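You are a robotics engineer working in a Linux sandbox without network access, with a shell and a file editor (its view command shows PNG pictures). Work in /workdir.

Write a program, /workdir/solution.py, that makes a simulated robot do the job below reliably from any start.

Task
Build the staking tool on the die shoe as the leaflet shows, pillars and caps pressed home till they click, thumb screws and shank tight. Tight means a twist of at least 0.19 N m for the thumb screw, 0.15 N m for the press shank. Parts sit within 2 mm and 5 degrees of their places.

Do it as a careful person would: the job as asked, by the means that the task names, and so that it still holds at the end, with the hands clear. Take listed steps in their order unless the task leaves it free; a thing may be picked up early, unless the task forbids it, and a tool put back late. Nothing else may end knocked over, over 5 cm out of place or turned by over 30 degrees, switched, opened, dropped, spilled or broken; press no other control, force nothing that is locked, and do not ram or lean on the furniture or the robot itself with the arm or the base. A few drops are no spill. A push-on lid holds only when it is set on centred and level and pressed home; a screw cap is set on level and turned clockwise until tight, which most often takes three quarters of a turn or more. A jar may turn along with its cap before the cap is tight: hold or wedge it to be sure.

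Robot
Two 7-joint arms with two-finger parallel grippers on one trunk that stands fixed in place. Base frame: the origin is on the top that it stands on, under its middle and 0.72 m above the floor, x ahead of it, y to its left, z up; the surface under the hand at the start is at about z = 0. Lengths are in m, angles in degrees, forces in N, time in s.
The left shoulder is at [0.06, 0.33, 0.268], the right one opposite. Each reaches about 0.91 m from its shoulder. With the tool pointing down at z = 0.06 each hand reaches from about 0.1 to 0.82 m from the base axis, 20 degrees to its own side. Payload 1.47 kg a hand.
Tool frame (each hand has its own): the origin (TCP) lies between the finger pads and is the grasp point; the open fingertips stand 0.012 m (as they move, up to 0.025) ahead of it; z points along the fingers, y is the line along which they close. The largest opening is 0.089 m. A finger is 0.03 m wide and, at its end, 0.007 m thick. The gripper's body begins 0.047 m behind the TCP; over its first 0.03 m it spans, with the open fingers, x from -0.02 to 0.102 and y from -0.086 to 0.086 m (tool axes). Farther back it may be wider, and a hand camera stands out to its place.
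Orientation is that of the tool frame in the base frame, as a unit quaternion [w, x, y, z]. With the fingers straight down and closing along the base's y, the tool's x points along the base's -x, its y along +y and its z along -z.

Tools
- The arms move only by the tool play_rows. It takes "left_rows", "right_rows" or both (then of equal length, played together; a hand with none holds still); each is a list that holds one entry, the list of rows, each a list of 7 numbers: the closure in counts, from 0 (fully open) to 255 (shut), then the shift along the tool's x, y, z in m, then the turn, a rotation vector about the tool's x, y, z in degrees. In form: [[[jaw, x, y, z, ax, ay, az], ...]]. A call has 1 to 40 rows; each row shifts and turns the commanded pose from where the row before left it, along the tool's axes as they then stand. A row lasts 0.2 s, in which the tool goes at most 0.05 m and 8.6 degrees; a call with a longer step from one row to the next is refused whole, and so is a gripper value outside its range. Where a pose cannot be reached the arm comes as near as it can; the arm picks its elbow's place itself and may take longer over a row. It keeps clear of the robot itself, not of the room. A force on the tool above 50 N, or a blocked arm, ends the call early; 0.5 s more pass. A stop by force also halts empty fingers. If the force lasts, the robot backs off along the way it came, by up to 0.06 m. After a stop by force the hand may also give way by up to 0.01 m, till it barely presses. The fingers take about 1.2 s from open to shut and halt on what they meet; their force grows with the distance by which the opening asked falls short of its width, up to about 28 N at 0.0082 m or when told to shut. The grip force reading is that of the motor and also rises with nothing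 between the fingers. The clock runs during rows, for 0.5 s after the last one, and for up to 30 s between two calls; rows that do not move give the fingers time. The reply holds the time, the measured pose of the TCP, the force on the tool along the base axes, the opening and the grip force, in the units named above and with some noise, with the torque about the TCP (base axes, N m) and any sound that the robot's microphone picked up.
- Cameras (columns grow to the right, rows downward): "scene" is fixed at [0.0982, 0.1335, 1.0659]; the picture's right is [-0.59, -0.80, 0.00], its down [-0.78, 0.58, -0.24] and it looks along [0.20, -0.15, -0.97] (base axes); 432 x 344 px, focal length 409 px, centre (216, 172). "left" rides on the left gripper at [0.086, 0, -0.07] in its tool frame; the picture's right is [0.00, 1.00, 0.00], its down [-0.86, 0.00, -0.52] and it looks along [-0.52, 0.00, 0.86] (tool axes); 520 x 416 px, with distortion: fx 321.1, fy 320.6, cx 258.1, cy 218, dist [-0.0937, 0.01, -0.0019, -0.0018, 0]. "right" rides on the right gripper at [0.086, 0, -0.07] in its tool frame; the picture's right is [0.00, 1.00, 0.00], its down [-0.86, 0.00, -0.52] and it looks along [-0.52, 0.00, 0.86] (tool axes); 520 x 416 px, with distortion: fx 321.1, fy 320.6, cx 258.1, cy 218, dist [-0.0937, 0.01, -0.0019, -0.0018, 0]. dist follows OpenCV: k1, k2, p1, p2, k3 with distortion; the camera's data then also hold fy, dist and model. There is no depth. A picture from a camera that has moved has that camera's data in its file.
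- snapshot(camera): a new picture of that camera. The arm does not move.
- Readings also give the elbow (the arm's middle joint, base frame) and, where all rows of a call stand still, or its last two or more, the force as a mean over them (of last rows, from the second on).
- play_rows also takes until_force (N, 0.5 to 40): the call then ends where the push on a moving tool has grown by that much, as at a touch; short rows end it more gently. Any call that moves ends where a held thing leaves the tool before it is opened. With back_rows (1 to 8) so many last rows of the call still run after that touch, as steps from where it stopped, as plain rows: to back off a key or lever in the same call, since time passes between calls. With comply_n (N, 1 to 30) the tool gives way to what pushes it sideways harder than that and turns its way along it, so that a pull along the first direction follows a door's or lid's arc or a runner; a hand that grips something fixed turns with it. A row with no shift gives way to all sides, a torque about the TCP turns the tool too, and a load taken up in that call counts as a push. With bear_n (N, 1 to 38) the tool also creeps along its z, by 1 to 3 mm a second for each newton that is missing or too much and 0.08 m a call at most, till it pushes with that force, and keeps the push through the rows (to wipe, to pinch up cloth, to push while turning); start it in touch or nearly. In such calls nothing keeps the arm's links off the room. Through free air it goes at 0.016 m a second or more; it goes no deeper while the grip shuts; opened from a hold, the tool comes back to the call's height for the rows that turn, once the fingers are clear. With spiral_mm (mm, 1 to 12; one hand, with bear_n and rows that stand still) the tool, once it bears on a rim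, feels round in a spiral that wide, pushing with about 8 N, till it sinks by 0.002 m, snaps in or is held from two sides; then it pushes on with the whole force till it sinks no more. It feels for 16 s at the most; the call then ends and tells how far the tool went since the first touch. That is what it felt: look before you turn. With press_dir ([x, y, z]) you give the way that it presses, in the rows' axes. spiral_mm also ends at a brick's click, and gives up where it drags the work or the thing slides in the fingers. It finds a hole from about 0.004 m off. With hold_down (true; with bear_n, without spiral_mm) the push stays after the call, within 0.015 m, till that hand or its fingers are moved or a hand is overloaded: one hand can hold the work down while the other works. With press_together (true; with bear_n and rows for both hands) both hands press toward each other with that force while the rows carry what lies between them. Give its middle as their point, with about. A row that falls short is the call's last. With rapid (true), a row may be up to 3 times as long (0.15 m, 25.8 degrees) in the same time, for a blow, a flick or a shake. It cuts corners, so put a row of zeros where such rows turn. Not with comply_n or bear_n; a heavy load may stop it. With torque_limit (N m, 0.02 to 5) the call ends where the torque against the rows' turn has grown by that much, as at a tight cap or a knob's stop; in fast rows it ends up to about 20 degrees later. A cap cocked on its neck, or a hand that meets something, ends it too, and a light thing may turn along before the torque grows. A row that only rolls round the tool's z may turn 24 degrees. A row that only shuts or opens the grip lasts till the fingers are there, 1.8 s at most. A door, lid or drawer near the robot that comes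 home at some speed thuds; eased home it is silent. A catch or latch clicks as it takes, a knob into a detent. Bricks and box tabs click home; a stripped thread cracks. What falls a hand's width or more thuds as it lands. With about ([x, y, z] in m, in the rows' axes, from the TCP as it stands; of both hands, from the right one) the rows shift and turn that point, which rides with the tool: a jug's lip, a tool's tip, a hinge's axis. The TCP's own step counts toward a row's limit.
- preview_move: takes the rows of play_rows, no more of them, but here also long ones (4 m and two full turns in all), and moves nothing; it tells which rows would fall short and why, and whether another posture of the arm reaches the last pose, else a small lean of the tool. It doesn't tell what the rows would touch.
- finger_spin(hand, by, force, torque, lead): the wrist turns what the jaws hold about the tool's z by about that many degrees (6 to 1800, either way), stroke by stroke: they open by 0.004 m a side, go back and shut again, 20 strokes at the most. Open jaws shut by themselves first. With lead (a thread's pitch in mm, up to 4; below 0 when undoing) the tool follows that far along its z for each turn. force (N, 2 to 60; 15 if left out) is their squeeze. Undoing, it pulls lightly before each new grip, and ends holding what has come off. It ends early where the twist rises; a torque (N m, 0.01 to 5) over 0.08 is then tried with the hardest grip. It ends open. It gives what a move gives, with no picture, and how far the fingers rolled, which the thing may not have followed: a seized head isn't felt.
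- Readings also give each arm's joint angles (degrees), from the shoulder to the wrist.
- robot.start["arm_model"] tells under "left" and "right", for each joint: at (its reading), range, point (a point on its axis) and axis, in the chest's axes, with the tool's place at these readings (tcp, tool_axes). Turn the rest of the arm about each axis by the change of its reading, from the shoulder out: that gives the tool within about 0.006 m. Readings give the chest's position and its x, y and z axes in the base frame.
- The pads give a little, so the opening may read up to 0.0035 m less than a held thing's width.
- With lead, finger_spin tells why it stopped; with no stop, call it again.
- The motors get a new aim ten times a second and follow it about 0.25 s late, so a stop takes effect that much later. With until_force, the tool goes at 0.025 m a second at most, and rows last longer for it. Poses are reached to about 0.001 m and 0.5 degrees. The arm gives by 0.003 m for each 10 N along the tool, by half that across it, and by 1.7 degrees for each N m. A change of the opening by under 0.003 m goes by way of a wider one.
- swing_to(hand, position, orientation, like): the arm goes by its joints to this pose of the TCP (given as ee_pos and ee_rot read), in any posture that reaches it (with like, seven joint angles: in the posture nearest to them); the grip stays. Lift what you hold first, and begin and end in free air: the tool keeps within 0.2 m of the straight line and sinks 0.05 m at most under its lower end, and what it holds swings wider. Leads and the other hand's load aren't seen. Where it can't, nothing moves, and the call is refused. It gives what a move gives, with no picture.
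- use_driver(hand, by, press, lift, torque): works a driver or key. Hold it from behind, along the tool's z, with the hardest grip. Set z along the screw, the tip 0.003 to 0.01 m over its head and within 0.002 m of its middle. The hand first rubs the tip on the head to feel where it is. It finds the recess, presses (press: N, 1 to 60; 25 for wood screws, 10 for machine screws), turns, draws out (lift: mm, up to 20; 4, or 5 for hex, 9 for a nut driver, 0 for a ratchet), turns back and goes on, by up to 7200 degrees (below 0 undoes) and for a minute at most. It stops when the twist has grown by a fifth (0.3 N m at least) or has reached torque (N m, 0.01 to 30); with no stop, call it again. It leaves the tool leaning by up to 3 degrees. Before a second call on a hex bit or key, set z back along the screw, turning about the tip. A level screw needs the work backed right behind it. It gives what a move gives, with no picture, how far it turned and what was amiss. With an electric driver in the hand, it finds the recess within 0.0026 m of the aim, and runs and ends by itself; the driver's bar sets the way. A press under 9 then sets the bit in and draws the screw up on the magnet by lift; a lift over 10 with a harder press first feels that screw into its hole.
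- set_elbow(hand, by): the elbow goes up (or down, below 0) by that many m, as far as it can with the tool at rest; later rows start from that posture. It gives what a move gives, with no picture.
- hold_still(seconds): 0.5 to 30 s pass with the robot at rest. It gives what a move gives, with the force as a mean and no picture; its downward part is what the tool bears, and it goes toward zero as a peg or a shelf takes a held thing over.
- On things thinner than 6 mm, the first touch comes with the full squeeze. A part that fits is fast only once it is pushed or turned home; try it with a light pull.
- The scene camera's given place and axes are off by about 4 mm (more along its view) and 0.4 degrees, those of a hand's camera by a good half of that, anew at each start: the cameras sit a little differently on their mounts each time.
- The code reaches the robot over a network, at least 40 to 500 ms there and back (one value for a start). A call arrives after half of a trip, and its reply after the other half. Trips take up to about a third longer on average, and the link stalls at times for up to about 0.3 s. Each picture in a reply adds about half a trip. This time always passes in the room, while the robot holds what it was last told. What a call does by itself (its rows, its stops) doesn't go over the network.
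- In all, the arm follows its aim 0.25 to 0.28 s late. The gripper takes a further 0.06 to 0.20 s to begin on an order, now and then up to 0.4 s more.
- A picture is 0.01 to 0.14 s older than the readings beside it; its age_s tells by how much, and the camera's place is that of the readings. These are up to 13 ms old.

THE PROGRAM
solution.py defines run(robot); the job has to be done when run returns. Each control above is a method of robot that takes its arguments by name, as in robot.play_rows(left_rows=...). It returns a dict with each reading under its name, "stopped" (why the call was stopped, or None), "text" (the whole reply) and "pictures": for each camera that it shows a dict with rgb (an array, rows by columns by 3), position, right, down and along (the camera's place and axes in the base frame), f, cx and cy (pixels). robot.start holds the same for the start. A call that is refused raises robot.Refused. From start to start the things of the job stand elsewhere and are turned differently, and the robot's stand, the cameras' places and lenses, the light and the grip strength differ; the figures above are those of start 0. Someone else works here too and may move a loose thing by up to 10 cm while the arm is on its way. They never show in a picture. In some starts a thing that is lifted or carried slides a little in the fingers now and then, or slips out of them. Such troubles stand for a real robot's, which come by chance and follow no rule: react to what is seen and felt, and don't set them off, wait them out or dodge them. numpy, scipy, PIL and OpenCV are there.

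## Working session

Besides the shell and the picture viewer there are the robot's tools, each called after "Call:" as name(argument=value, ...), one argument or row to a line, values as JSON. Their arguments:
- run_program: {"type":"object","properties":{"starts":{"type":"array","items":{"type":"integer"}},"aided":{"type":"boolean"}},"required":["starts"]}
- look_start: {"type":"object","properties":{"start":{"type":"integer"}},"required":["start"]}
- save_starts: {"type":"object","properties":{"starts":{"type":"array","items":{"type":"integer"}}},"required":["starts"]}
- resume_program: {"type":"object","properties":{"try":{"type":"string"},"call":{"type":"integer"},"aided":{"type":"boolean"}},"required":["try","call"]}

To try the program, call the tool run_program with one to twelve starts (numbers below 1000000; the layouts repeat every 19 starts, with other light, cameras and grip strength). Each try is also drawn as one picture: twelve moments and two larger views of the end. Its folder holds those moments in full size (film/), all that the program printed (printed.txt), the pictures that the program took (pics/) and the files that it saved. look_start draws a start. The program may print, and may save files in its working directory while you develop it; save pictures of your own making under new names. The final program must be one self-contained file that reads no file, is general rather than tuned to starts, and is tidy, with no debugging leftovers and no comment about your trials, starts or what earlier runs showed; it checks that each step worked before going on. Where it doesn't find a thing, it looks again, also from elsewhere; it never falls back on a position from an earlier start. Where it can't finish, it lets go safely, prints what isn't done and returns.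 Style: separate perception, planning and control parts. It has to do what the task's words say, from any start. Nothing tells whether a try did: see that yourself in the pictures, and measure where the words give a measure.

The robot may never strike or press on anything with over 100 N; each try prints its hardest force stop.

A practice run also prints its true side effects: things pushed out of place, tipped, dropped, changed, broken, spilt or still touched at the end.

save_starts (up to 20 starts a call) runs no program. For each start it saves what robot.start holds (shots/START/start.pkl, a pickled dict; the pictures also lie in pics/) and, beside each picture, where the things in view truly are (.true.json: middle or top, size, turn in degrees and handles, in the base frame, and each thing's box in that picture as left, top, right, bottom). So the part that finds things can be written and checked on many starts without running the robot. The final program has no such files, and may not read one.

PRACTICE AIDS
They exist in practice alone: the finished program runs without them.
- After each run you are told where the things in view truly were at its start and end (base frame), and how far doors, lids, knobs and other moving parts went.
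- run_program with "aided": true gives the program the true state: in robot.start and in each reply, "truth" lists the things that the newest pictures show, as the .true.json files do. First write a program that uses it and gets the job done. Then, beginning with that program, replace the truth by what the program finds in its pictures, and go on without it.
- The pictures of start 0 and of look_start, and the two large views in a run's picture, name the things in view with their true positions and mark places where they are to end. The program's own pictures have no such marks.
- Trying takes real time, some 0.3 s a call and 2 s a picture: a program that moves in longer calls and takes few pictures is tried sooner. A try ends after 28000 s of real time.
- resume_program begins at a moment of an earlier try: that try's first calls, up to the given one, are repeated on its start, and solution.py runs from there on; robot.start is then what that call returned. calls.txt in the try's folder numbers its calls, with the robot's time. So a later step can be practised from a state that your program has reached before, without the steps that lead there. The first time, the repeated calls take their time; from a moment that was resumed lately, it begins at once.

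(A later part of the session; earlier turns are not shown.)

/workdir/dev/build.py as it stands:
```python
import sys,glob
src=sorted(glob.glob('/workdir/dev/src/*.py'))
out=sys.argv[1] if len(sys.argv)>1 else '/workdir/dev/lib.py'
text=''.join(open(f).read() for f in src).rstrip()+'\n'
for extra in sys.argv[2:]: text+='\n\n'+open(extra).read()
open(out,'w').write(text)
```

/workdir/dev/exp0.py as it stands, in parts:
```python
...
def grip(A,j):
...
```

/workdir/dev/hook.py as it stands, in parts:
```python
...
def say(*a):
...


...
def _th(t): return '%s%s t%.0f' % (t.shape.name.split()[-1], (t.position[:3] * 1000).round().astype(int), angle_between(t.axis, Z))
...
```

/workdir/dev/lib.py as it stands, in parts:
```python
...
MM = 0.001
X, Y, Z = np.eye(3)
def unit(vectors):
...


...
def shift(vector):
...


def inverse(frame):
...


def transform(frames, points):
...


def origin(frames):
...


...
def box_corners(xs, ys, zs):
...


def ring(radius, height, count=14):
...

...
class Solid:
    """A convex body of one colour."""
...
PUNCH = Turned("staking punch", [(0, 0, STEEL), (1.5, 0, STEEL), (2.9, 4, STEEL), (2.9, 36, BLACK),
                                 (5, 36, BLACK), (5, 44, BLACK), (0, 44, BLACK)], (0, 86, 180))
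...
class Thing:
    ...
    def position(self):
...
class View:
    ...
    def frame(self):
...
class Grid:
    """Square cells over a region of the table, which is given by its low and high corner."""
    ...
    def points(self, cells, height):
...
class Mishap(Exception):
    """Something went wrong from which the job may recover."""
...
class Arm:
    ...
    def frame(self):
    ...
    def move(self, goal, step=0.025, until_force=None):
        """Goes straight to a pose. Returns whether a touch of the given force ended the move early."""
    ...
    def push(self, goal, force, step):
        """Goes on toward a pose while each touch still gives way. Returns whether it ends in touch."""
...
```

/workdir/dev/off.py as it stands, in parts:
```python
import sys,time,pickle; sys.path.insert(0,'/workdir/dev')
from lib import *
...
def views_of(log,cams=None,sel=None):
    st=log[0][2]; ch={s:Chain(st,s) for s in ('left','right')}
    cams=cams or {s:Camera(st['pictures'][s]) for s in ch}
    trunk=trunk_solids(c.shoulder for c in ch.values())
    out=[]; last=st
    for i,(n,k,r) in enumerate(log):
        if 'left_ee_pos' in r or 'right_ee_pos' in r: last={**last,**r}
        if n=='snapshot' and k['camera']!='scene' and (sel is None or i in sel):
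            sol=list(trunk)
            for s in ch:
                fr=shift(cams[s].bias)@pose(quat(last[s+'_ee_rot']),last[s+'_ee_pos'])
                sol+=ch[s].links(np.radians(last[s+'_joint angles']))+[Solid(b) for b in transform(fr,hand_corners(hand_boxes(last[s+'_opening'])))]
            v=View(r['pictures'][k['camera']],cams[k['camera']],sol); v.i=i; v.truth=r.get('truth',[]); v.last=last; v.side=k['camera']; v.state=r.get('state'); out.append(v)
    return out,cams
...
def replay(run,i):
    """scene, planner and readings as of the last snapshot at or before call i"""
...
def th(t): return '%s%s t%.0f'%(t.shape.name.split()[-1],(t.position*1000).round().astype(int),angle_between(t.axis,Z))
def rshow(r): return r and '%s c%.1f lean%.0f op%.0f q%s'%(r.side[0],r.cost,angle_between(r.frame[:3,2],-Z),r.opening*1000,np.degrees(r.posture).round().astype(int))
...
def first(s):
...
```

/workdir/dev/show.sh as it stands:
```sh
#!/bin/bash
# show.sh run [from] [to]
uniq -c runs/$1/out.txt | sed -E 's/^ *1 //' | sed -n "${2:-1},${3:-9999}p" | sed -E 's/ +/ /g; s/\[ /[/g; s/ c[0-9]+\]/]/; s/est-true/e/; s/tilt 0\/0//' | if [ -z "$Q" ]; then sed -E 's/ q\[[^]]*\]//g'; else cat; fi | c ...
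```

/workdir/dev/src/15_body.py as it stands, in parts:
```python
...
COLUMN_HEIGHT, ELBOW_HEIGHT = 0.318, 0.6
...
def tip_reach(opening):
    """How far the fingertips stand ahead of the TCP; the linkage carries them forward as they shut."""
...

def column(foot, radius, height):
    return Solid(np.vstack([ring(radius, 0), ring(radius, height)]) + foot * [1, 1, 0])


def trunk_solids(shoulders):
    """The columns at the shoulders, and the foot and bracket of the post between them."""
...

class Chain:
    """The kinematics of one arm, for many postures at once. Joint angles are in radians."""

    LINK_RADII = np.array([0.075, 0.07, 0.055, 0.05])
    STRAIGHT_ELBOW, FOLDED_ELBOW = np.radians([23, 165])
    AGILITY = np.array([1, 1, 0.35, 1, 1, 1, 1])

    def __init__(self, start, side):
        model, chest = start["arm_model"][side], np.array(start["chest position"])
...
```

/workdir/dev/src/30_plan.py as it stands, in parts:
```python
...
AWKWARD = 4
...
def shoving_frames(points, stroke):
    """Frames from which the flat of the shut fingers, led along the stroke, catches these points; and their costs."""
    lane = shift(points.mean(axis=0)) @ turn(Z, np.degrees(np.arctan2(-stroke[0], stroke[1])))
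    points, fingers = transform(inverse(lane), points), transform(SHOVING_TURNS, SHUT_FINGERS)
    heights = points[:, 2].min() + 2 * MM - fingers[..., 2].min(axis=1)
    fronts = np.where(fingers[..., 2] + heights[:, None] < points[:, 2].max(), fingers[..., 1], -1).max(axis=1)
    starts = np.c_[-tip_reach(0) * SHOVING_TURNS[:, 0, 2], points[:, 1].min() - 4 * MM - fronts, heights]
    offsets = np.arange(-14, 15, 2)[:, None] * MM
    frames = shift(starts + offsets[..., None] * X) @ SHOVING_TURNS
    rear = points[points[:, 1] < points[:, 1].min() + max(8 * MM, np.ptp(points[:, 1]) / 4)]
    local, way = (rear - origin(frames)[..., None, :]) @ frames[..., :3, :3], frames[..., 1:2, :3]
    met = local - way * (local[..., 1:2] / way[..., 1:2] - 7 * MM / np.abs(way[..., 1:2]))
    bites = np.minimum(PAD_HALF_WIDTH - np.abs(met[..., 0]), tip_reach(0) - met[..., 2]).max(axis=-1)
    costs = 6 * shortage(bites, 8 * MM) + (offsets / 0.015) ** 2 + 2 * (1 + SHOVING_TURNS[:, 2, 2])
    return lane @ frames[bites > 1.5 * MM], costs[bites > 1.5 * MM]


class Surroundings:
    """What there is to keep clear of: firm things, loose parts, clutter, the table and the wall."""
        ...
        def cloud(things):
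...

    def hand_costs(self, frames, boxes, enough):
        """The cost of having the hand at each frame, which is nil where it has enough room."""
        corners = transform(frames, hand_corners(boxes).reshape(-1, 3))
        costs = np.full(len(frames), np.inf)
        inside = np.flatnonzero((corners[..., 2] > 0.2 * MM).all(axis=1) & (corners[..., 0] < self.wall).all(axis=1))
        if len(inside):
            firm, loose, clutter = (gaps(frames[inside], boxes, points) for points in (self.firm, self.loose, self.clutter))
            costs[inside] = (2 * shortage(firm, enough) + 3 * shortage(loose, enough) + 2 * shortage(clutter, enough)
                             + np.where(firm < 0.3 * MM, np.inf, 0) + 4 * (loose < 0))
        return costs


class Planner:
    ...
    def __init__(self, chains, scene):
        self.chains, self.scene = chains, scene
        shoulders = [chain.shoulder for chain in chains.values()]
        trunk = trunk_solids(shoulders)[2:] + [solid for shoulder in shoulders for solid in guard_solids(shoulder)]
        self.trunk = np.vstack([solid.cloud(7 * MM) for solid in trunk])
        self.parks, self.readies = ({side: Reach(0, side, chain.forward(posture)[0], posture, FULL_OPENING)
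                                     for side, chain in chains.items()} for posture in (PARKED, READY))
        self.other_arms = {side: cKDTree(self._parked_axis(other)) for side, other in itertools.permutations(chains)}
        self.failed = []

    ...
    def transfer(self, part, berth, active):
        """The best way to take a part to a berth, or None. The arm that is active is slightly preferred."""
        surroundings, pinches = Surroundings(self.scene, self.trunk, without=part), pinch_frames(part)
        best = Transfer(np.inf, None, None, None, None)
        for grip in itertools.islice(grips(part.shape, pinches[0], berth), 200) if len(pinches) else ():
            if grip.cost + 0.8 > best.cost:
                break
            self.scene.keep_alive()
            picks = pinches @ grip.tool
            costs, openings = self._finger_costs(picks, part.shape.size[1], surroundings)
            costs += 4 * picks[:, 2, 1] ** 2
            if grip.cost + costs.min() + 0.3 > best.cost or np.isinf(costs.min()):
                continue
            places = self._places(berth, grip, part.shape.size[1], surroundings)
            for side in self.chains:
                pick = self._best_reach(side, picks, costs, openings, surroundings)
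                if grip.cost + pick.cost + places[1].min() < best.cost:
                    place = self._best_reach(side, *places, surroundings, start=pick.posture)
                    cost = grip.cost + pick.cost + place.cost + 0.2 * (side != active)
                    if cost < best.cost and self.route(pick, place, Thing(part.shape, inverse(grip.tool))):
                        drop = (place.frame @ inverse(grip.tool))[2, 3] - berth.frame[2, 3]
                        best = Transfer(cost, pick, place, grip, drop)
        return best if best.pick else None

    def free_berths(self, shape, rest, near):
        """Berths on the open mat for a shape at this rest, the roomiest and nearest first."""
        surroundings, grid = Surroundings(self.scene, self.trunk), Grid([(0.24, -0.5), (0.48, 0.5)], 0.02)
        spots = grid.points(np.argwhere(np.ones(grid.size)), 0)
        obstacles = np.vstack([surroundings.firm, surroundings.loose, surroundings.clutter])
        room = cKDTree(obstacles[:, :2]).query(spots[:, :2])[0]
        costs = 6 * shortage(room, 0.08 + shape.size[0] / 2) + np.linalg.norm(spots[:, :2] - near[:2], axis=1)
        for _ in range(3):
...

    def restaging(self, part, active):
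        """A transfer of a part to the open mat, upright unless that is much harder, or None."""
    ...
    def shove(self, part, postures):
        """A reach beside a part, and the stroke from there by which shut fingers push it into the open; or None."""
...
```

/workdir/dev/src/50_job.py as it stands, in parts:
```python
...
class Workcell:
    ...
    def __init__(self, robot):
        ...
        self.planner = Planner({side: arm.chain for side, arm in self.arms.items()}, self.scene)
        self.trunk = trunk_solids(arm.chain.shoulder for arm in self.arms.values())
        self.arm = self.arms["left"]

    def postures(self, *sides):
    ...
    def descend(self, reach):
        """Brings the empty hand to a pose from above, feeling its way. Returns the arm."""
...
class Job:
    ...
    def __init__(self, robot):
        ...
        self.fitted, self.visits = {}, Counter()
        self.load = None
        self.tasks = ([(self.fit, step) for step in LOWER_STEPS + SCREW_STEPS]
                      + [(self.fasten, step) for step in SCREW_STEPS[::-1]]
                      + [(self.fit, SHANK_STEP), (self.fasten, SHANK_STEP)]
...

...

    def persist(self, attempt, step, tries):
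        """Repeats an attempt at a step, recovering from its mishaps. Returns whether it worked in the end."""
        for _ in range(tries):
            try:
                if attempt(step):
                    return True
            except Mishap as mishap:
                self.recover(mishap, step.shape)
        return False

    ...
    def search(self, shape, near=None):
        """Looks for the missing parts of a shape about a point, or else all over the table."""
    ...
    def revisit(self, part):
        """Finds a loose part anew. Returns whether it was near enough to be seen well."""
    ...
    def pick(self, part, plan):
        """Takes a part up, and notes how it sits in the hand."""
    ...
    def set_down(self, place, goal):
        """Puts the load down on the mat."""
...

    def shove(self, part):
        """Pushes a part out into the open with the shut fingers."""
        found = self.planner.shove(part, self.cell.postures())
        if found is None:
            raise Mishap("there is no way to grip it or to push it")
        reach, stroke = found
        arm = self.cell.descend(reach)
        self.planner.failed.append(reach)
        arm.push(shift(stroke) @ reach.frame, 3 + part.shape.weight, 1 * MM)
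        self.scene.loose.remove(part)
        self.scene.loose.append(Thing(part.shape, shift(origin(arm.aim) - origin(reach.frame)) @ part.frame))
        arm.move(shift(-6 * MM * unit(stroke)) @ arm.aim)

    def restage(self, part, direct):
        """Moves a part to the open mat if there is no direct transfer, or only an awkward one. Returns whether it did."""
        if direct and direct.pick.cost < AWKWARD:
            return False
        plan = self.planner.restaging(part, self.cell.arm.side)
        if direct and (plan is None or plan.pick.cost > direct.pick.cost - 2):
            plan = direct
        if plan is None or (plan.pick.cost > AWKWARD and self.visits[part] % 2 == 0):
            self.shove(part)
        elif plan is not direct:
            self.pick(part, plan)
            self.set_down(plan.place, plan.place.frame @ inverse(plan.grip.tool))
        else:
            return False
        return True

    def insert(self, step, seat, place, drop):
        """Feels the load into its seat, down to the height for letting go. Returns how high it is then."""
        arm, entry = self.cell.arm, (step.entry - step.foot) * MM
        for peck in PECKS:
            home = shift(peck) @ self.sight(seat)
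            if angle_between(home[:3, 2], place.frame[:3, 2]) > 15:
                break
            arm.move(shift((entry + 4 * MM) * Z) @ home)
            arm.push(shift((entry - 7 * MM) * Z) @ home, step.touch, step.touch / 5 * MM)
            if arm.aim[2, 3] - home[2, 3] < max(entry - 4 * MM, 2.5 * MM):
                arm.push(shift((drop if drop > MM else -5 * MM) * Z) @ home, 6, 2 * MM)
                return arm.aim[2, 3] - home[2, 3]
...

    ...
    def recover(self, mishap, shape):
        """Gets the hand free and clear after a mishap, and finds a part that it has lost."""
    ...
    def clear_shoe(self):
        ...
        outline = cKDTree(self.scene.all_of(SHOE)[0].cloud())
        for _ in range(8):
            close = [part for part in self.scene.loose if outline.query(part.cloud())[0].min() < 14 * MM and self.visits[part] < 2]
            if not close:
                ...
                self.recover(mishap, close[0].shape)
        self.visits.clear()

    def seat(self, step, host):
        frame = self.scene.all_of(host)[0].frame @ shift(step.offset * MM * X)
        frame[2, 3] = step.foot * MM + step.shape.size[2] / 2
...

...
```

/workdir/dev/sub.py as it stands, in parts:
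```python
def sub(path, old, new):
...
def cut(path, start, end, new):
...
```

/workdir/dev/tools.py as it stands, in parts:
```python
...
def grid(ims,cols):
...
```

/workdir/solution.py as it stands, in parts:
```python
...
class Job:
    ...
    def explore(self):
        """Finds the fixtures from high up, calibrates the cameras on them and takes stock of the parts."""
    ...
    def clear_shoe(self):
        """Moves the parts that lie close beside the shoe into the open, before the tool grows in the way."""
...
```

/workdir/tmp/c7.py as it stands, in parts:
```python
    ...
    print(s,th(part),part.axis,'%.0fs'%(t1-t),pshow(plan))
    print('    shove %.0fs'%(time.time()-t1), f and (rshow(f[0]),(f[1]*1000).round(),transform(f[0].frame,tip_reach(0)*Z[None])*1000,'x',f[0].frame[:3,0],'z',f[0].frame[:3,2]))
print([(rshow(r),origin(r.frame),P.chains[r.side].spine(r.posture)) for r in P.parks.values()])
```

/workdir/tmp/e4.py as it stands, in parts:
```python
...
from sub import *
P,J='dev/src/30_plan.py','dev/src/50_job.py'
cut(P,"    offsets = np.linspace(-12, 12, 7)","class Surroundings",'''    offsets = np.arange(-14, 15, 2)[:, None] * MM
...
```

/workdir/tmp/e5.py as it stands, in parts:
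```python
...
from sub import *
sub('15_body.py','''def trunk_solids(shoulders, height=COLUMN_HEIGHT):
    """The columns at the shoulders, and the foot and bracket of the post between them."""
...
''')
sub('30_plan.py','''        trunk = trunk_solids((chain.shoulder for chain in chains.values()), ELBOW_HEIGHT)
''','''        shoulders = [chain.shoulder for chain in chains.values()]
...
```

```bash
cd /workdir; export OMP_NUM_THREADS=1 OPENBLAS_NUM_THREADS=1; cat > tmp/e6.py <<'E'
import sys; sys.path.insert(0,'dev')
from sub import *
sub('30_plan.py','''        trunk = trunk_solids(shoulders)[2:] + [solid for shoulder in shoulders for solid in guard_solids(shoulder)]
        self.trunk = np.vstack([solid.cloud(7 * MM) for solid in trunk])
''','''        self.trunk, self.guarded = (np.vstack([solid.cloud(7 * MM) for solid in columns(shoulders) + POST_SOLIDS])
                                    for columns in (column_solids, guard_solids))
''')
cut('15_body.py','def column(foot','class Chain','''def cylinder(foot, radius, height):
    return Solid(np.vstack([ring(radius, 0), ring(radius, height)]) + foot * [1, 1, 0])


def column_solids(shoulders, height=COLUMN_HEIGHT):
    """The columns that carry the arms."""
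    return [cylinder(shoulder, 0.069, height) for shoulder in shoulders]


def guard_solids(shoulders):
    """The room about the columns that the robot keeps its hands out of."""
    return column_solids(shoulders, ELBOW_HEIGHT) + [cylinder(shoulder + 0.016 * X, 0.07, 0.09) for shoulder in shoulders]


# The foot and the bracket of the mast between the columns.
MAST_SOLIDS = [cylinder(np.zeros(3), 0.058, 0.06), Solid(box_corners((-0.1, 0.065), (-0.028, 0.028), (0.06, 0.105)))]


''')
t=open('dev/src/30_plan.py').read().replace('POST_SOLIDS','MAST_SOLIDS').replace('Surroundings(self.scene, self.trunk','Surroundings(self.scene, self.guarded'); open('dev/src/30_plan.py','w').write(t)
sub('30_plan.py','''        obstacles = np.vstack([surroundings.firm, surroundings.loose, surroundings.clutter])
        tree = cKDTree(obstacles[obstacles[:, 2] > points[:, 2].min() + 2 * MM])
''','''        obstacles = Surroundings(self.scene, self.trunk, without=part).points()
        tree = cKDTree(obstacles[obstacles[:, 2] > points[:, 2].min() + 2 * MM])
''')
sub('30_plan.py','''        surroundings, grid = Surroundings(self.scene, self.guarded), Grid([(0.24, -0.5), (0.48, 0.5)], 0.02)
        spots = grid.points(np.argwhere(np.ones(grid.size)), 0)
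        obstacles = np.vstack([surroundings.firm, surroundings.loose, surroundings.clutter])
''','''        obstacles, grid = Surroundings(self.scene, self.guarded).points(), Grid([(0.24, -0.5), (0.48, 0.5)], 0.02)
        spots = grid.points(np.argwhere(np.ones(grid.size)), 0)
''')
sub('30_plan.py','''    def hand_costs(self, frames, boxes, enough):
''','''    def points(self):
        return np.vstack([self.firm, self.loose, self.clutter])

    def hand_costs(self, frames, boxes, enough):
''')
sub('50_job.py','trunk_solids(arm.chain.shoulder for arm in self.arms.values())','column_solids(arm.chain.shoulder for arm in self.arms.values()) + MAST_SOLIDS')
cut('50_job.py','    def shove(self, part):','    def insert(','''    def shove(self, part):
        """Pushes a part out into the open with the shut fingers. Returns whether there was a way to."""
        found = self.planner.shove(part, self.cell.postures())
        if found is None:
            return False
        reach, stroke = found
        arm = self.cell.descend(reach)
        self.planner.failed.append(reach)
        arm.push(shift(stroke) @ reach.frame, 3 + part.shape.weight, 1 * MM)
        part.frame = shift(origin(arm.aim) - origin(reach.frame)) @ part.frame
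        arm.move(shift(-6 * MM * unit(stroke)) @ arm.aim)
        return True

    def move_aside(self, part, plan):
        self.pick(part, plan)
        self.set_down(plan.place, plan.place.frame @ inverse(plan.grip.tool))

    def make_room(self, part):
        """Takes the nearest other part away from one that is hemmed in."""
        distances = {other: np.linalg.norm(other.position - part.position) for other in self.scene.loose if other is not part}
        for other in sorted(distances, key=distances.get):
            if distances[other] < 0.12 and other in self.scene.loose and self.revisit(other):
                if plan := self.planner.restaging(other, self.cell.arm.side):
                    return self.move_aside(other, plan)
        raise Mishap("there is no way to grip it or to push it")

    def restage(self, part, direct):
        """Works a part into the open if there is no direct transfer, or only an awkward one. Returns whether it did."""
        if direct and direct.pick.cost < AWKWARD:
            return False
        plan = self.planner.restaging(part, self.cell.arm.side)
        if direct and (plan is None or plan.pick.cost > direct.pick.cost - 2):
            plan = direct
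        if (plan is None or (plan.pick.cost > AWKWARD and self.visits[part] % 2 == 0)) and self.shove(part):
            return True
        if plan is None:
            self.make_room(part)
        elif plan is not direct:
            self.move_aside(part, plan)
        return plan is None or plan is not direct

''')
sub('50_job.py','''                    self.load = None
                    self.search(shape, origin(arm.frame))
''','''                    lost, self.load = self.load, None
                    self.search(lost.shape, origin(arm.frame))
''')
cut('50_job.py','        for _ in range(8):\n            close =','        self.visits.clear()','''        for part in [part for part in self.scene.loose if outline.query(part.cloud())[0].min() < 14 * MM]:
            self.persist(self.bring_out, part, 5)
''')
sub('50_job.py','''    def seat(self, step, host):
''','''    def bring_out(self, part):
        """One attempt at moving a part into the open. Returns whether it has left its spot."""
        if part in self.scene.loose and self.revisit(part):
            self.restage(part, None)
        return part not in self.scene.loose

    def seat(self, step, host):
''')
sub('50_job.py','''    def persist(self, attempt, step, tries):
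        """Repeats an attempt at a step, recovering from its mishaps. Returns whether it worked in the end."""
        for _ in range(tries):
            try:
                if attempt(step):
                    return True
            except Mishap as mishap:
                self.recover(mishap, step.shape)
''','''    def persist(self, attempt, subject, tries):
        """Repeats an attempt at a step or a part, recovering from its mishaps. Returns whether it worked in the end."""
        for _ in range(tries):
            try:
                if attempt(subject):
                    return True
            except Mishap as mishap:
                self.recover(mishap, subject.shape)
''')
E
python tmp/e6.py; python dev/build.py; grep -n "trunk" dev/off.py dev/tools.py | head; cat > tmp/c14.py <<'E'
import sys; sys.path.insert(0,'/workdir/dev')
from off import *
for s,shape,near in ((('029_start12',665),PUNCH,(.137,.289)),(12,PUNCH,(.153,.324)),(('029_start18',134),PUNCH,(.267,.227))):
    sc,P,last=first(s) if type(s) is int else replay(*s)[1:]
    part=min([t for t in sc.loose if t.shape is shape],key=lambda t:np.linalg.norm(t.position[:2]-near)); t1=time.time()
    if s!=12 and '18' in s[0]:
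        print([th(t) for t in sc.loose if np.linalg.norm(t.position-part.position)<.12]); sc.loose=[t for t in sc.loose if t is part or np.linalg.norm(t.position-part.position)>.06]
    f=P.shove(part,{s:np.radians(last[s+'_joint angles']) for s in P.chains})
    print(s,th(part),part.axis)
    print('    shove %.0fs'%(time.time()-t1), f and (rshow(f[0]),(f[1]*1000).round(),transform(f[0].frame,tip_reach(0)*Z[None])*1000,'x',f[0].frame[:3,0],'z',f[0].frame[:3,2]))
E
python tmp/c14.py
```

```text
dev/off.py:9:    trunk=trunk_solids(c.shoulder for c in ch.values())
dev/off.py:14:            sol=list(trunk)
('029_start12', 665) punch[137 289   4] t86 [0.93 0.36 0.07]
    shove 19s None
12 punch[153 324   4] t86 [0.34 0.94 0.07]
    shove 12s ('r c4.0 lean29 op0 q[73 50  3 83 37 40 29]', array([ 13., -48.,   0.]), array([[157.56, 359.48,   8.48]]), 'x', array([ 0.9 ,  0.36, -0.23]), 'z', array([-0.36,  0.33, -0.88]))
['screw[340 160  20] t0', 'screw[305 223  20] t0', 'post[385 197  29] t0', 'punch[272 223   4] t86']
('029_start18', 134) punch[272 223   4] t86 [-0.79 -0.61  0.07]
    shove 4s ('r c0.3 lean0 op0 q[ 72  36   0 102   0  42 -18]', array([50., -0.,  0.]), array([[240.56, 217.54,   2.  ]]), 'x', array([0., 1., 0.]), 'z', array([ 0.,  0., -1.]))
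```

```bash
cd /workdir; export OMP_NUM_THREADS=1 OPENBLAS_NUM_THREADS=1; sed -i 's/offsets = np.arange(-14, 15, 2)\[:, None\] \* MM/offsets = np.arange(-30, 31, 2)[:, None] * MM/; s/(offsets \/ 0.015) \*\* 2 + 2/np.abs(offsets) \/ 0.015 + 2/' dev/src/30_plan.py; sed -i 's/trunk=trunk_solids(c.shoulder for c in ch.values())/trunk=column_solids(c.shoulder for c in ch.values())+MAST_SOLIDS/' dev/off.py; python dev/build.py; python tmp/c14.py
```

```text
('029_start12', 665) punch[137 289   4] t86 [0.93 0.36 0.07]
    shove 27s ('r c3.9 lean29 op0 q[ 74  39   4 102  46  25  34]', array([ -0., -50.,   0.]), array([[161.73, 314.22,   8.48]]), 'x', array([ 0.97,  0.11, -0.23]), 'z', array([-0.26,  0.41, -0.88]))
12 punch[153 324   4] t86 [0.34 0.94 0.07]
    shove 17s ('r c4.1 lean29 op0 q[73 50  3 83 37 40 29]', array([ 13., -48.,   0.]), array([[157.56, 359.48,   8.48]]), 'x', array([ 0.9 ,  0.36, -0.23]), 'z', array([-0.36,  0.33, -0.88]))
['screw[340 160  20] t0', 'screw[305 223  20] t0', 'post[385 197  29] t0', 'punch[272 223   4] t86']
('029_start18', 134) punch[272 223   4] t86 [-0.79 -0.61  0.07]
    shove 5s ('r c0.5 lean0 op0 q[ 72  36   0 102   0  42 -18]', array([50., -0.,  0.]), array([[240.56, 217.54,   2.  ]]), 'x', array([0., 1., 0.]), 'z', array([ 0.,  0., -1.]))
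```

```bash
cd /workdir; cat > tmp/x_hard.py <<'E'
def experiment(job):
    job.explore()
    job.clear_shoe()
    say('shoe cleared')
    for part in [p for p in job.scene.loose if np.linalg.norm(np.abs(p.position[:2]) - [0.06, 0.33]) < 0.115]:
        say('hard', _th(part))
        say('result', job.persist(job.bring_out, part, 8))
    say([_th(p) for p in job.scene.loose if p.shape is PUNCH])
E
python dev/build.py solution.py dev/hook.py tmp/x_hard.py
```

```text
(no output)
```

Call:
run_program(
  starts=[12,31,50,18,37,56],
  aided=true,
)

```text
start 12: the program ran to its end; ended at 673 s after 259 calls; force stops 0; side effects: none; picture: runs/030_start12/film.png
truly, at the start (base frame, m): anvil block middle [0.098, 0.085, 0.008], turned 97.0 degrees; punch plate middle [0.429, -0.302, 0.006], turned 82.0 degrees; backing plate middle [0.286, -0.31, 0.008], turned -180.0 degrees; dowel pin middle [0.402, 0.15, 0.015], turned 170.0 degrees; stop post middle [0.363, 0.138, 0.029], turned 159.0 degrees; die spring middle [0.395, -0.157, 0.024], turned 154.0 degrees; staking punch middle [0.152, 0.182, 0.004], turned 103.0 degrees; dowel pin middle [0.409, 0.302, 0.015], turned 53.0 degrees; stop post middle [0.393, 0.09, 0.029], turned 53.0 degrees; die spring middle [0.306, -0.097, 0.024], turned -136.0 degrees; staking punch middle [0.153, 0.324, 0.004], turned 158.0 degrees; guide pillar middle [0.373, 0.435, 0.05], turned -90.0 degrees; thumb screw middle [0.205, 0.047, 0.02], turned 156.0 degrees; pillar cap middle [0.387, -0.075, 0.008], turned -29.0 degrees; guide pillar middle [0.373, 0.385, 0.05], turned -90.0 degrees; thumb screw middle [0.215, 0.181, 0.02], turned 62.0 degrees
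truly, at the end (base frame, m): anvil block middle [0.098, 0.085, 0.008], turned 97.0 degrees; backing plate middle [0.286, -0.31, 0.008], turned -180.0 degrees; stop post middle [0.363, 0.138, 0.029], turned 159.0 degrees; staking punch middle [0.152, 0.182, 0.004], turned 103.0 degrees; stop post middle [0.393, 0.09, 0.029], turned 53.0 degrees; die spring middle [0.306, -0.097, 0.024], turned -136.0 degrees; staking punch middle [0.242, -0.42, 0.004], turned -90.0 degrees; guide pillar middle [0.373, 0.435, 0.05], turned -90.0 degrees; pillar cap middle [0.387, -0.075, 0.008], turned -29.0 degrees; guide pillar middle [0.373, 0.385, 0.05], turned -90.0 degrees; thumb screw middle [0.48, 0.5, 0.02], turned 66.0 degrees; pillar cap middle [0.233, -0.098, 0.008], turned -97.0 degrees; press shank middle [0.48, 0.37, 0.028], turned -12.0 degrees
left 21 troubles 0

start 31: the program ran to its end; ended at 698 s after 249 calls; force stops 0; side effects: none; picture: runs/030_start31/film.png
truly, at the start (base frame, m): anvil block middle [0.099, 0.085, 0.008], turned 97.0 degrees; punch plate middle [0.429, -0.302, 0.006], turned 82.0 degrees; backing plate middle [0.286, -0.31, 0.008], turned -180.0 degrees; dowel pin middle [0.402, 0.15, 0.015], turned 170.0 degrees; stop post middle [0.363, 0.138, 0.029], turned 159.0 degrees; die spring middle [0.395, -0.157, 0.024], turned 154.0 degrees; staking punch middle [0.152, 0.182, 0.004], turned 103.0 degrees; dowel pin middle [0.409, 0.302, 0.015], turned 53.0 degrees; stop post middle [0.393, 0.09, 0.029], turned 53.0 degrees; die spring middle [0.306, -0.097, 0.024], turned -136.0 degrees; staking punch middle [0.153, 0.324, 0.004], turned 158.0 degrees; guide pillar middle [0.373, 0.435, 0.05], turned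 -90.0 degrees; thumb screw middle [0.205, 0.047, 0.02], turned 156.0 degrees; pillar cap middle [0.387, -0.075, 0.008], turned -29.0 degrees; guide pillar middle [0.373, 0.385, 0.05], turned -90.0 degrees; thumb screw middle [0.215, 0.181, 0.02], turned 62.0 degrees
truly, at the end (base frame, m): anvil block middle [0.099, 0.085, 0.008], turned 97.0 degrees; punch plate middle [0.429, -0.302, 0.006], turned 82.0 degrees; backing plate middle [0.286, -0.31, 0.008], turned -180.0 degrees; dowel pin middle [0.402, 0.15, 0.015], turned 170.0 degrees; stop post middle [0.363, 0.138, 0.029], turned 159.0 degrees; staking punch middle [0.152, 0.182, 0.004], turned 103.0 degrees; dowel pin middle [0.409, 0.302, 0.015], turned 53.0 degrees; stop post middle [0.393, 0.09, 0.029], turned 53.0 degrees; die spring middle [0.306, -0.097, 0.024], turned -136.0 degrees; staking punch middle [0.38, 0.019, 0.004], turned -151.0 degrees; guide pillar middle [0.373, 0.435, 0.05], turned -90.0 degrees; pillar cap middle [0.387, -0.075, 0.008], turned -29.0 degrees; guide pillar middle [0.373, 0.385, 0.05], turned -90.0 degrees; thumb screw middle [0.48, 0.5, 0.02], turned 60.0 degrees; pillar cap middle [0.233, -0.098, 0.008], turned -97.0 degrees; press shank middle [0.48, 0.37, 0.028], turned -12.0 degrees
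left 21 troubles 0

start 50: the program ran to its end; ended at 924 s after 307 calls; force stops 0; side effects: none; picture: runs/030_start50/film.png
truly, at the start (base frame, m): anvil block middle [0.099, 0.085, 0.008], turned 97.0 degrees; punch plate middle [0.429, -0.302, 0.006], turned 82.0 degrees; backing plate middle [0.286, -0.31, 0.008], turned -180.0 degrees; dowel pin middle [0.402, 0.15, 0.015], turned 170.0 degrees; stop post middle [0.363, 0.138, 0.029], turned 159.0 degrees; die spring middle [0.395, -0.157, 0.024], turned 154.0 degrees; dowel pin middle [0.409, 0.302, 0.015], turned 53.0 degrees; stop post middle [0.393, 0.09, 0.029], turned 53.0 degrees; die spring middle [0.306, -0.097, 0.024], turned -136.0 degrees; guide pillar middle [0.373, 0.435, 0.05], turned -90.0 degrees; thumb screw middle [0.205, 0.047, 0.02], turned 156.0 degrees; pillar cap middle [0.387, -0.075, 0.008], turned -29.0 degrees; guide pillar middle [0.373, 0.385, 0.05], turned -90.0 degrees; thumb screw middle [0.215, 0.181, 0.02], turned 62.0 degrees; pillar cap middle [0.233, -0.098, 0.008], turned -97.0 degrees; press shank middle [0.48, 0.37, 0.028], turned -12.0 degrees
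truly, at the end (base frame, m): anvil block middle [0.099, 0.085, 0.008], turned 97.0 degrees; punch plate middle [0.429, -0.302, 0.006], turned 82.0 degrees; backing plate middle [0.286, -0.31, 0.008], turned -180.0 degrees; dowel pin middle [0.402, 0.15, 0.015], turned 170.0 degrees; stop post middle [0.363, 0.138, 0.029], turned 159.0 degrees; die spring middle [0.395, -0.157, 0.024], turned 154.0 degrees; staking punch middle [0.152, 0.182, 0.004], turned 103.0 degrees; dowel pin middle [0.409, 0.302, 0.015], turned 53.0 degrees; stop post middle [0.393, 0.09, 0.029], turned 53.0 degrees; die spring middle [0.306, -0.097, 0.024], turned -136.0 degrees; staking punch middle [0.38, 0.02, 0.004], turned -145.0 degrees; guide pillar middle [0.373, 0.435, 0.05], turned -90.0 degrees; thumb screw middle [0.24, -0.42, 0.02], turned -140.0 degrees; pillar cap middle [0.387, -0.075, 0.008], turned -29.0 degrees; guide pillar middle [0.373, 0.385, 0.05], turned -90.0 degrees; thumb screw middle [0.241, -0.2, 0.02], turned -102.0 degrees
left 21 troubles 1

start 18: the program ran to its end; ended at 571 s after 215 calls; force stops 0; side effects: none; picture: runs/030_start18/film.png
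truly, at the start (base frame, m): anvil block middle [0.136, -0.144, 0.008], turned 129.0 degrees; punch plate middle [0.242, -0.142, 0.006], turned -80.0 degrees; backing plate middle [0.314, 0.036, 0.008], turned 78.0 degrees; dowel pin middle [0.354, 0.445, 0.015], turned -70.0 degrees; stop post middle [0.395, 0.073, 0.029], turned 48.0 degrees; die spring middle [0.466, -0.262, 0.024], turned 109.0 degrees; staking punch middle [0.333, 0.531, 0.004], turned -54.0 degrees; dowel pin middle [0.416, 0.468, 0.015], turned -149.0 degrees; stop post middle [0.385, 0.196, 0.029], turned 61.0 degrees; die spring middle [0.3, -0.329, 0.024], turned -136.0 degrees; staking punch middle [0.223, 0.223, 0.004], turned -51.0 degrees; guide pillar middle [0.323, 0.435, 0.05], turned -90.0 degrees; thumb screw middle [0.306, 0.223, 0.02], turned -130.0 degrees; pillar cap middle [0.118, 0.102, 0.008], turned 30.0 degrees; guide pillar middle [0.323, 0.385, 0.05], turned -90.0 degrees; thumb screw middle [0.341, 0.16, 0.02], turned 51.0 degrees
truly, at the end (base frame, m): anvil block middle [0.136, -0.144, 0.008], turned 129.0 degrees; punch plate middle [0.242, -0.142, 0.006], turned -80.0 degrees; backing plate middle [0.314, 0.036, 0.008], turned 78.0 degrees; stop post middle [0.395, 0.073, 0.029], turned 48.0 degrees; die spring middle [0.466, -0.262, 0.024], turned 109.0 degrees; staking punch middle [0.333, 0.531, 0.004], turned -54.0 degrees; stop post middle [0.385, 0.196, 0.029], turned 61.0 degrees; die spring middle [0.3, -0.329, 0.024], turned -136.0 degrees; staking punch middle [0.442, 0.341, 0.004], turned -13.0 degrees; guide pillar middle [0.323, 0.435, 0.05], turned -90.0 degrees; thumb screw middle [0.361, 0.186, 0.02], turned -120.0 degrees; pillar cap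 middle [0.118, 0.102, 0.008], turned 30.0 degrees; guide pillar middle [0.323, 0.385, 0.05], turned -90.0 degrees; thumb screw middle [0.341, 0.16, 0.02], turned 51.0 degrees; pillar cap middle [0.311, -0.091, 0.008], turned 74.0 degrees; leaflet middle [0.532, 0.036, 0.133], turned -91.0 degrees
left 21 troubles 2

start 37: the program ran to its end; ended at 630 s after 224 calls; force stops 0; side effects: none; picture: runs/030_start37/film.png
truly, at the start (base frame, m): anvil block middle [0.136, -0.144, 0.008], turned 129.0 degrees; punch plate middle [0.242, -0.142, 0.006], turned -80.0 degrees; backing plate middle [0.314, 0.036, 0.008], turned 78.0 degrees; dowel pin middle [0.354, 0.445, 0.015], turned -70.0 degrees; stop post middle [0.395, 0.073, 0.029], turned 48.0 degrees; die spring middle [0.466, -0.262, 0.024], turned 109.0 degrees; staking punch middle [0.333, 0.531, 0.004], turned -54.0 degrees; dowel pin middle [0.416, 0.468, 0.015], turned -149.0 degrees; stop post middle [0.385, 0.196, 0.029], turned 61.0 degrees; die spring middle [0.3, -0.329, 0.024], turned -136.0 degrees; staking punch middle [0.223, 0.223, 0.004], turned -51.0 degrees; guide pillar middle [0.323, 0.435, 0.05], turned -90.0 degrees; thumb screw middle [0.306, 0.223, 0.02], turned -130.0 degrees; pillar cap middle [0.118, 0.101, 0.008], turned 30.0 degrees; guide pillar middle [0.323, 0.385, 0.05], turned -90.0 degrees; thumb screw middle [0.341, 0.16, 0.02], turned 51.0 degrees
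truly, at the end (base frame, m): anvil block middle [0.136, -0.144, 0.008], turned 129.0 degrees; punch plate middle [0.242, -0.142, 0.006], turned -80.0 degrees; backing plate middle [0.314, 0.036, 0.008], turned 78.0 degrees; stop post middle [0.395, 0.073, 0.029], turned 48.0 degrees; die spring middle [0.466, -0.262, 0.024], turned 109.0 degrees; staking punch middle [0.333, 0.531, 0.004], turned -54.0 degrees; dowel pin middle [0.416, 0.468, 0.015], turned -149.0 degrees; stop post middle [0.385, 0.196, 0.029], turned 61.0 degrees; die spring middle [0.3, -0.329, 0.024], turned -136.0 degrees; staking punch middle [0.479, 0.421, 0.004], turned 75.0 degrees; guide pillar middle [0.323, 0.435, 0.05], turned -90.0 degrees; thumb screw middle [0.439, 0.341, 0.02], turned -139.0 degrees; pillar cap middle [0.118, 0.101, 0.008], turned 30.0 degrees; guide pillar middle [0.323, 0.385, 0.05], turned -90.0 degrees; thumb screw middle [0.341, 0.16, 0.02], turned 51.0 degrees; pillar cap middle [0.311, -0.091, 0.008], turned 74.0 degrees
left 21 troubles 0

start 56: the program ran to its end; ended at 579 s after 201 calls; force stops 0; side effects: none; picture: runs/030_start56/film.png
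truly, at the start (base frame, m): anvil block middle [0.136, -0.144, 0.008], turned 129.0 degrees; punch plate middle [0.242, -0.142, 0.006], turned -80.0 degrees; backing plate middle [0.314, 0.036, 0.008], turned 78.0 degrees; dowel pin middle [0.354, 0.445, 0.015], turned -70.0 degrees; stop post middle [0.395, 0.073, 0.029], turned 48.0 degrees; die spring middle [0.466, -0.262, 0.024], turned 109.0 degrees; staking punch middle [0.333, 0.531, 0.004], turned -54.0 degrees; dowel pin middle [0.416, 0.468, 0.015], turned -149.0 degrees; stop post middle [0.385, 0.196, 0.029], turned 61.0 degrees; die spring middle [0.3, -0.329, 0.024], turned -136.0 degrees; staking punch middle [0.223, 0.223, 0.004], turned -51.0 degrees; guide pillar middle [0.323, 0.435, 0.05], turned -90.0 degrees; thumb screw middle [0.306, 0.223, 0.02], turned -130.0 degrees; pillar cap middle [0.118, 0.102, 0.008], turned 30.0 degrees; guide pillar middle [0.323, 0.385, 0.05], turned -90.0 degrees; thumb screw middle [0.341, 0.16, 0.02], turned 51.0 degrees
truly, at the end (base frame, m): anvil block middle [0.136, -0.144, 0.008], turned 129.0 degrees; punch plate middle [0.242, -0.142, 0.006], turned -80.0 degrees; backing plate middle [0.314, 0.036, 0.008], turned 78.0 degrees; stop post middle [0.395, 0.073, 0.029], turned 48.0 degrees; die spring middle [0.466, -0.262, 0.024], turned 109.0 degrees; staking punch middle [0.333, 0.531, 0.004], turned -54.0 degrees; dowel pin middle [0.416, 0.468, 0.015], turned -149.0 degrees; stop post middle [0.385, 0.196, 0.029], turned 61.0 degrees; die spring middle [0.3, -0.329, 0.024], turned -136.0 degrees; staking punch middle [0.481, 0.417, 0.005], turned 176.0 degrees; guide pillar middle [0.323, 0.435, 0.05], turned -90.0 degrees; thumb screw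 middle [0.44, 0.34, 0.02], turned -141.0 degrees; pillar cap middle [0.118, 0.102, 0.008], turned 30.0 degrees; guide pillar middle [0.323, 0.385, 0.05], turned -90.0 degrees; thumb screw middle [0.341, 0.16, 0.02], turned 51.0 degrees; pillar cap middle [0.311, -0.091, 0.008], turned 74.0 degrees
left 21 troubles 0
```

```bash
cd /workdir; for s in 12 31 50 18 37 56; do echo "== $s"; Q=1 W=150 dev/show.sh 030_start$s | grep -E "Trouble|shove [lrN]|relocate|transfer cost|result|pick open|cleared" | sed -E 's/ q\[[^]]*\]//g; s/ e \[.*//; s/^\[([0-9]+) [0-9]+s\]/\1/' | cut -c1-110; done
```

```text
== 12
116 relocate screw[205 47 20] t0 moved 0.4
116 transfer cost 2.1 grip c1.4 tip[1.7 9.3] drop0.0 | l c0.2 lean15 op37 | l c0.3 lean15 op37
116 transfer cost 3.4 grip c2.6 tip[-1.9 7.3] drop0.0 | l c0.1 lean30 op37 | l c0.5 lean42 op37 q[54 32 17 142
132 pick opening 24.0 of 23.2
157 relocate screw[215 181 20] t0 moved 0.2
159 transfer cost 3.4 grip c2.1 tip[6.4 13. ] drop0.0 | l c0.8 lean30 op37 | l c0.3 lean30 op37 q[-10 25 -1 11
162 transfer cost 4.5 grip c2.7 tip[3.5 13.5] drop0.0 | l c1.0 lean45 op37 | l c0.6 lean27 op37 q[-10 16 -2 13
178 pick opening 24.0 of 23.2
188 shoe cleared
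202 relocate punch[153 324 4] t86 moved 0.4
204 shove r c3.9 lean29 op0 stroke [13. -48.3 0. ]
219 relocate punch[145 295 4] t86 moved 29.0
220 shove r c2.6 lean29 op0 stroke [0. -50. 0.]
241 relocate punch[135 278 4] t86 moved 33.9
241 transfer cost 8.3 grip c5.0 tip[2.9 10.9] drop1.3 | r c1.8 lean26 op24 | r c1.5 lean26 op24
248 pick opening 10.7 of 10.0
259 result True
== 31
112 relocate screw[205 47 20] t0 moved 0.3
112 transfer cost 2.1 grip c1.4 tip[1.7 9.3] drop0.0 | l c0.2 lean15 op37 | l c0.3 lean15 op37
112 transfer cost 3.3 grip c2.6 tip[-1.9 7.3] drop0.0 | l c0.1 lean30 op37 | l c0.5 lean42 op37 q[54 32 17 142
128 pick opening 23.9 of 23.2
152 relocate screw[215 181 20] t0 moved 0.2
154 transfer cost 3.3 grip c2.1 tip[6.4 13. ] drop0.0 | l c0.8 lean30 op37 | l c0.3 lean30 op37 q[-10 25 -1 11
156 transfer cost 4.5 grip c2.7 tip[3.5 13.5] drop0.0 | l c1.0 lean45 op37 | l c0.6 lean27 op37 q[-10 16 -2 13
172 pick opening 23.5 of 23.2
182 shoe cleared
196 relocate punch[154 324 4] t86 moved 0.3
198 shove r c3.9 lean29 op0 stroke [12.9 -48.3 0. ]
213 relocate punch[149 297 4] t86 moved 28.2
214 shove r c2.5 lean29 op0 stroke [-0. -50. 0.]
233 relocate punch[141 278 4] t86 moved 31.6
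233 transfer cost 5.8 grip c4.4 tip[2.7 8.5] drop1.7 | r c1.1 lean26 op24 | r c0.2 lean26 op24
240 pick opening 10.8 of 10.0
249 result True
== 50
116 relocate screw[215 181 20] t0 moved 0.2
117 transfer cost 2.9 grip c2.0 tip[7.1 11.7] drop-0.0 | r c0.3 lean30 op37 | r c0.6 lean30 op37 q[34 -1 0 151
117 transfer cost 4.0 grip c2.4 tip[-2.1 9.2] drop0.0 | r c0.5 lean45 op37 | r c1.0 lean27 op37
126 pick opening 23.4 of 23.2
142 relocate screw[204 48 20] t0 moved 0.4
146 transfer cost 3.1 grip c1.9 tip[3.6 9.7] drop-0.0 | l c0.0 lean30 op37 | l c0.9 lean30 op37
146 transfer cost 3.6 grip c2.6 tip[-1.9 7.3] drop0.0 | l c0.0 lean30 op37 | l c0.7 lean42 op37 q[66 58 5 72 5
162 pick opening 24.4 of 23.2
172 shoe cleared
189 relocate punch[153 325 4] t86 moved 0.5
191 shove r c4.0 lean29 op0 stroke [12.9 -48.3 0. ]
206 relocate punch[144 291 4] t86 moved 26.4
207 shove r c2.5 lean42 op0 stroke [-50. -86.6 0. ]
239 relocate punch[94 252 4] t86 moved 47.9
245 relocate punch[94 252 4] t86 moved 0.7
245 transfer cost 7.2 grip c5.0 tip[2.9 10.9] drop1.3 | r c2.0 lean26 op24 | r c0.2 lean26 op24
Trouble with the staking punch: the fingers didn't close on it as expected
259 relocate punch[94 252 4] t86 moved 0.6
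259 transfer cost 11.3 grip c5.0 tip[2.9 10.9] drop1.3 | r c6.0 lean26 op24 | r c0.2 lean26 op24 q[36 20 2 129
260 shove r c3.6 lean42 op0 stroke [-86.6 -50. 0. ]
286 relocate punch[86 252 4] t86 moved 9.1
286 transfer cost 12.6 grip c5.0 tip[2.9 10.9] drop1.3 | r c7.3 lean26 op24 | r c0.2 lean26 op24 q[36 20 2 129
293 pick opening 11.0 of 10.0
304 result True
== 18
112 relocate punch[222 223 4] t86 moved 0.3
113 shove r c1.2 lean15 op0 stroke [50. 0. 0.]
128 relocate punch[267 226 4] t86 moved 5.6
130 shove NONE
134 relocate screw[306 224 20] t0 moved 0.2
135 transfer cost 2.6 grip c1.4 tip[-1.7 9.3] drop0.0 | r c0.1 lean15 op37 | r c1.1 lean15 op37
135 transfer cost 3.5 grip c2.4 tip[-2.1 9.2] drop0.0 | r c0.1 lean45 op37 | r c0.9 lean27 op37 q[66 57 -3 71 
Trouble with the staking punch: it is no longer between the fingers
147 relocate punch[267 225 4] t86 moved 0.7
148 shove r c0.9 lean0 op0 stroke [50. 0. 0.]
173 relocate punch[316 227 4] t86 moved 1.6
174 transfer cost 11.3 grip c7.0 tip[8.2 10.3] drop1.8 | r c3.4 lean56 op14 | r c0.9 lean56 op24 q[72 54 -9 82
Trouble with the staking punch: the hand met something on its way down
190 relocate punch[317 226 4] t86 moved 0.7
190 transfer cost 12.0 grip c3.7 tip[-2.1 28. ] drop0.0 | l c7.9 lean11 op18 | l c0.2 lean4 op24
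206 pick opening 10.5 of 10.0
215 shoe cleared
== 37
112 relocate punch[223 223 4] t86 moved 0.3
113 shove r c1.2 lean15 op0 stroke [50. -0. 0.]
128 relocate punch[270 225 4] t86 moved 4.1
130 shove NONE
134 relocate screw[307 222 20] t0 moved 0.3
135 transfer cost 2.5 grip c1.4 tip[-1.7 9.3] drop0.0 | r c0.1 lean15 op37 | r c1.1 lean15 op37
136 transfer cost 3.5 grip c2.4 tip[-2.1 9.2] drop0.0 | r c0.1 lean45 op37 | r c0.9 lean27 op37 q[65 57 -3 71 
143 pick opening 24.1 of 23.2
160 relocate punch[270 225 4] t86 moved 0.3
161 shove r c0.9 lean0 op0 stroke [50. -0. 0.]
180 relocate punch[301 219 4] t86 moved 6.7
181 transfer cost 8.7 grip c4.2 tip[-0.9 29.2] drop2.1 | l c4.1 lean19 op18 | l c0.1 lean19 op24 q[-15 20 0 12
182 shove r c1.5 lean0 op0 stroke [43.3 -25. 0. ]
198 relocate punch[324 210 4] t86 moved 26.5
199 transfer cost 8.9 grip c3.3 tip[0.2 -6.2] drop1.5 | l c5.2 lean11 op18 | l c0.1 lean11 op24 q[-11 19 0 127
215 pick opening 5.5 of 5.8
224 shoe cleared
== 56
112 relocate punch[223 224 4] t86 moved 0.2
113 shove r c1.2 lean15 op0 stroke [50. -0. 0.]
128 relocate punch[265 221 4] t86 moved 7.5
130 shove NONE
134 relocate screw[307 223 20] t0 moved 0.4
135 transfer cost 2.6 grip c1.4 tip[-1.7 9.3] drop0.0 | r c0.1 lean15 op37 | r c1.1 lean15 op37
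135 transfer cost 3.5 grip c2.4 tip[-2.1 9.2] drop0.0 | r c0.2 lean45 op37 | r c0.9 lean27 op37 q[65 57 -3 71 
142 pick opening 23.9 of 23.2
159 relocate punch[265 222 4] t86 moved 0.3
160 shove r c0.6 lean0 op0 stroke [50. -0. 0.]
175 relocate punch[295 216 4] t86 moved 21.1
176 transfer cost 6.6 grip c4.5 tip[3.4 -2.6] drop1.7 | l c1.7 lean26 op24 | l c0.2 lean26 op24 q[-3 13 -1 141
192 pick opening 5.7 of 5.8
201 shoe cleared
```

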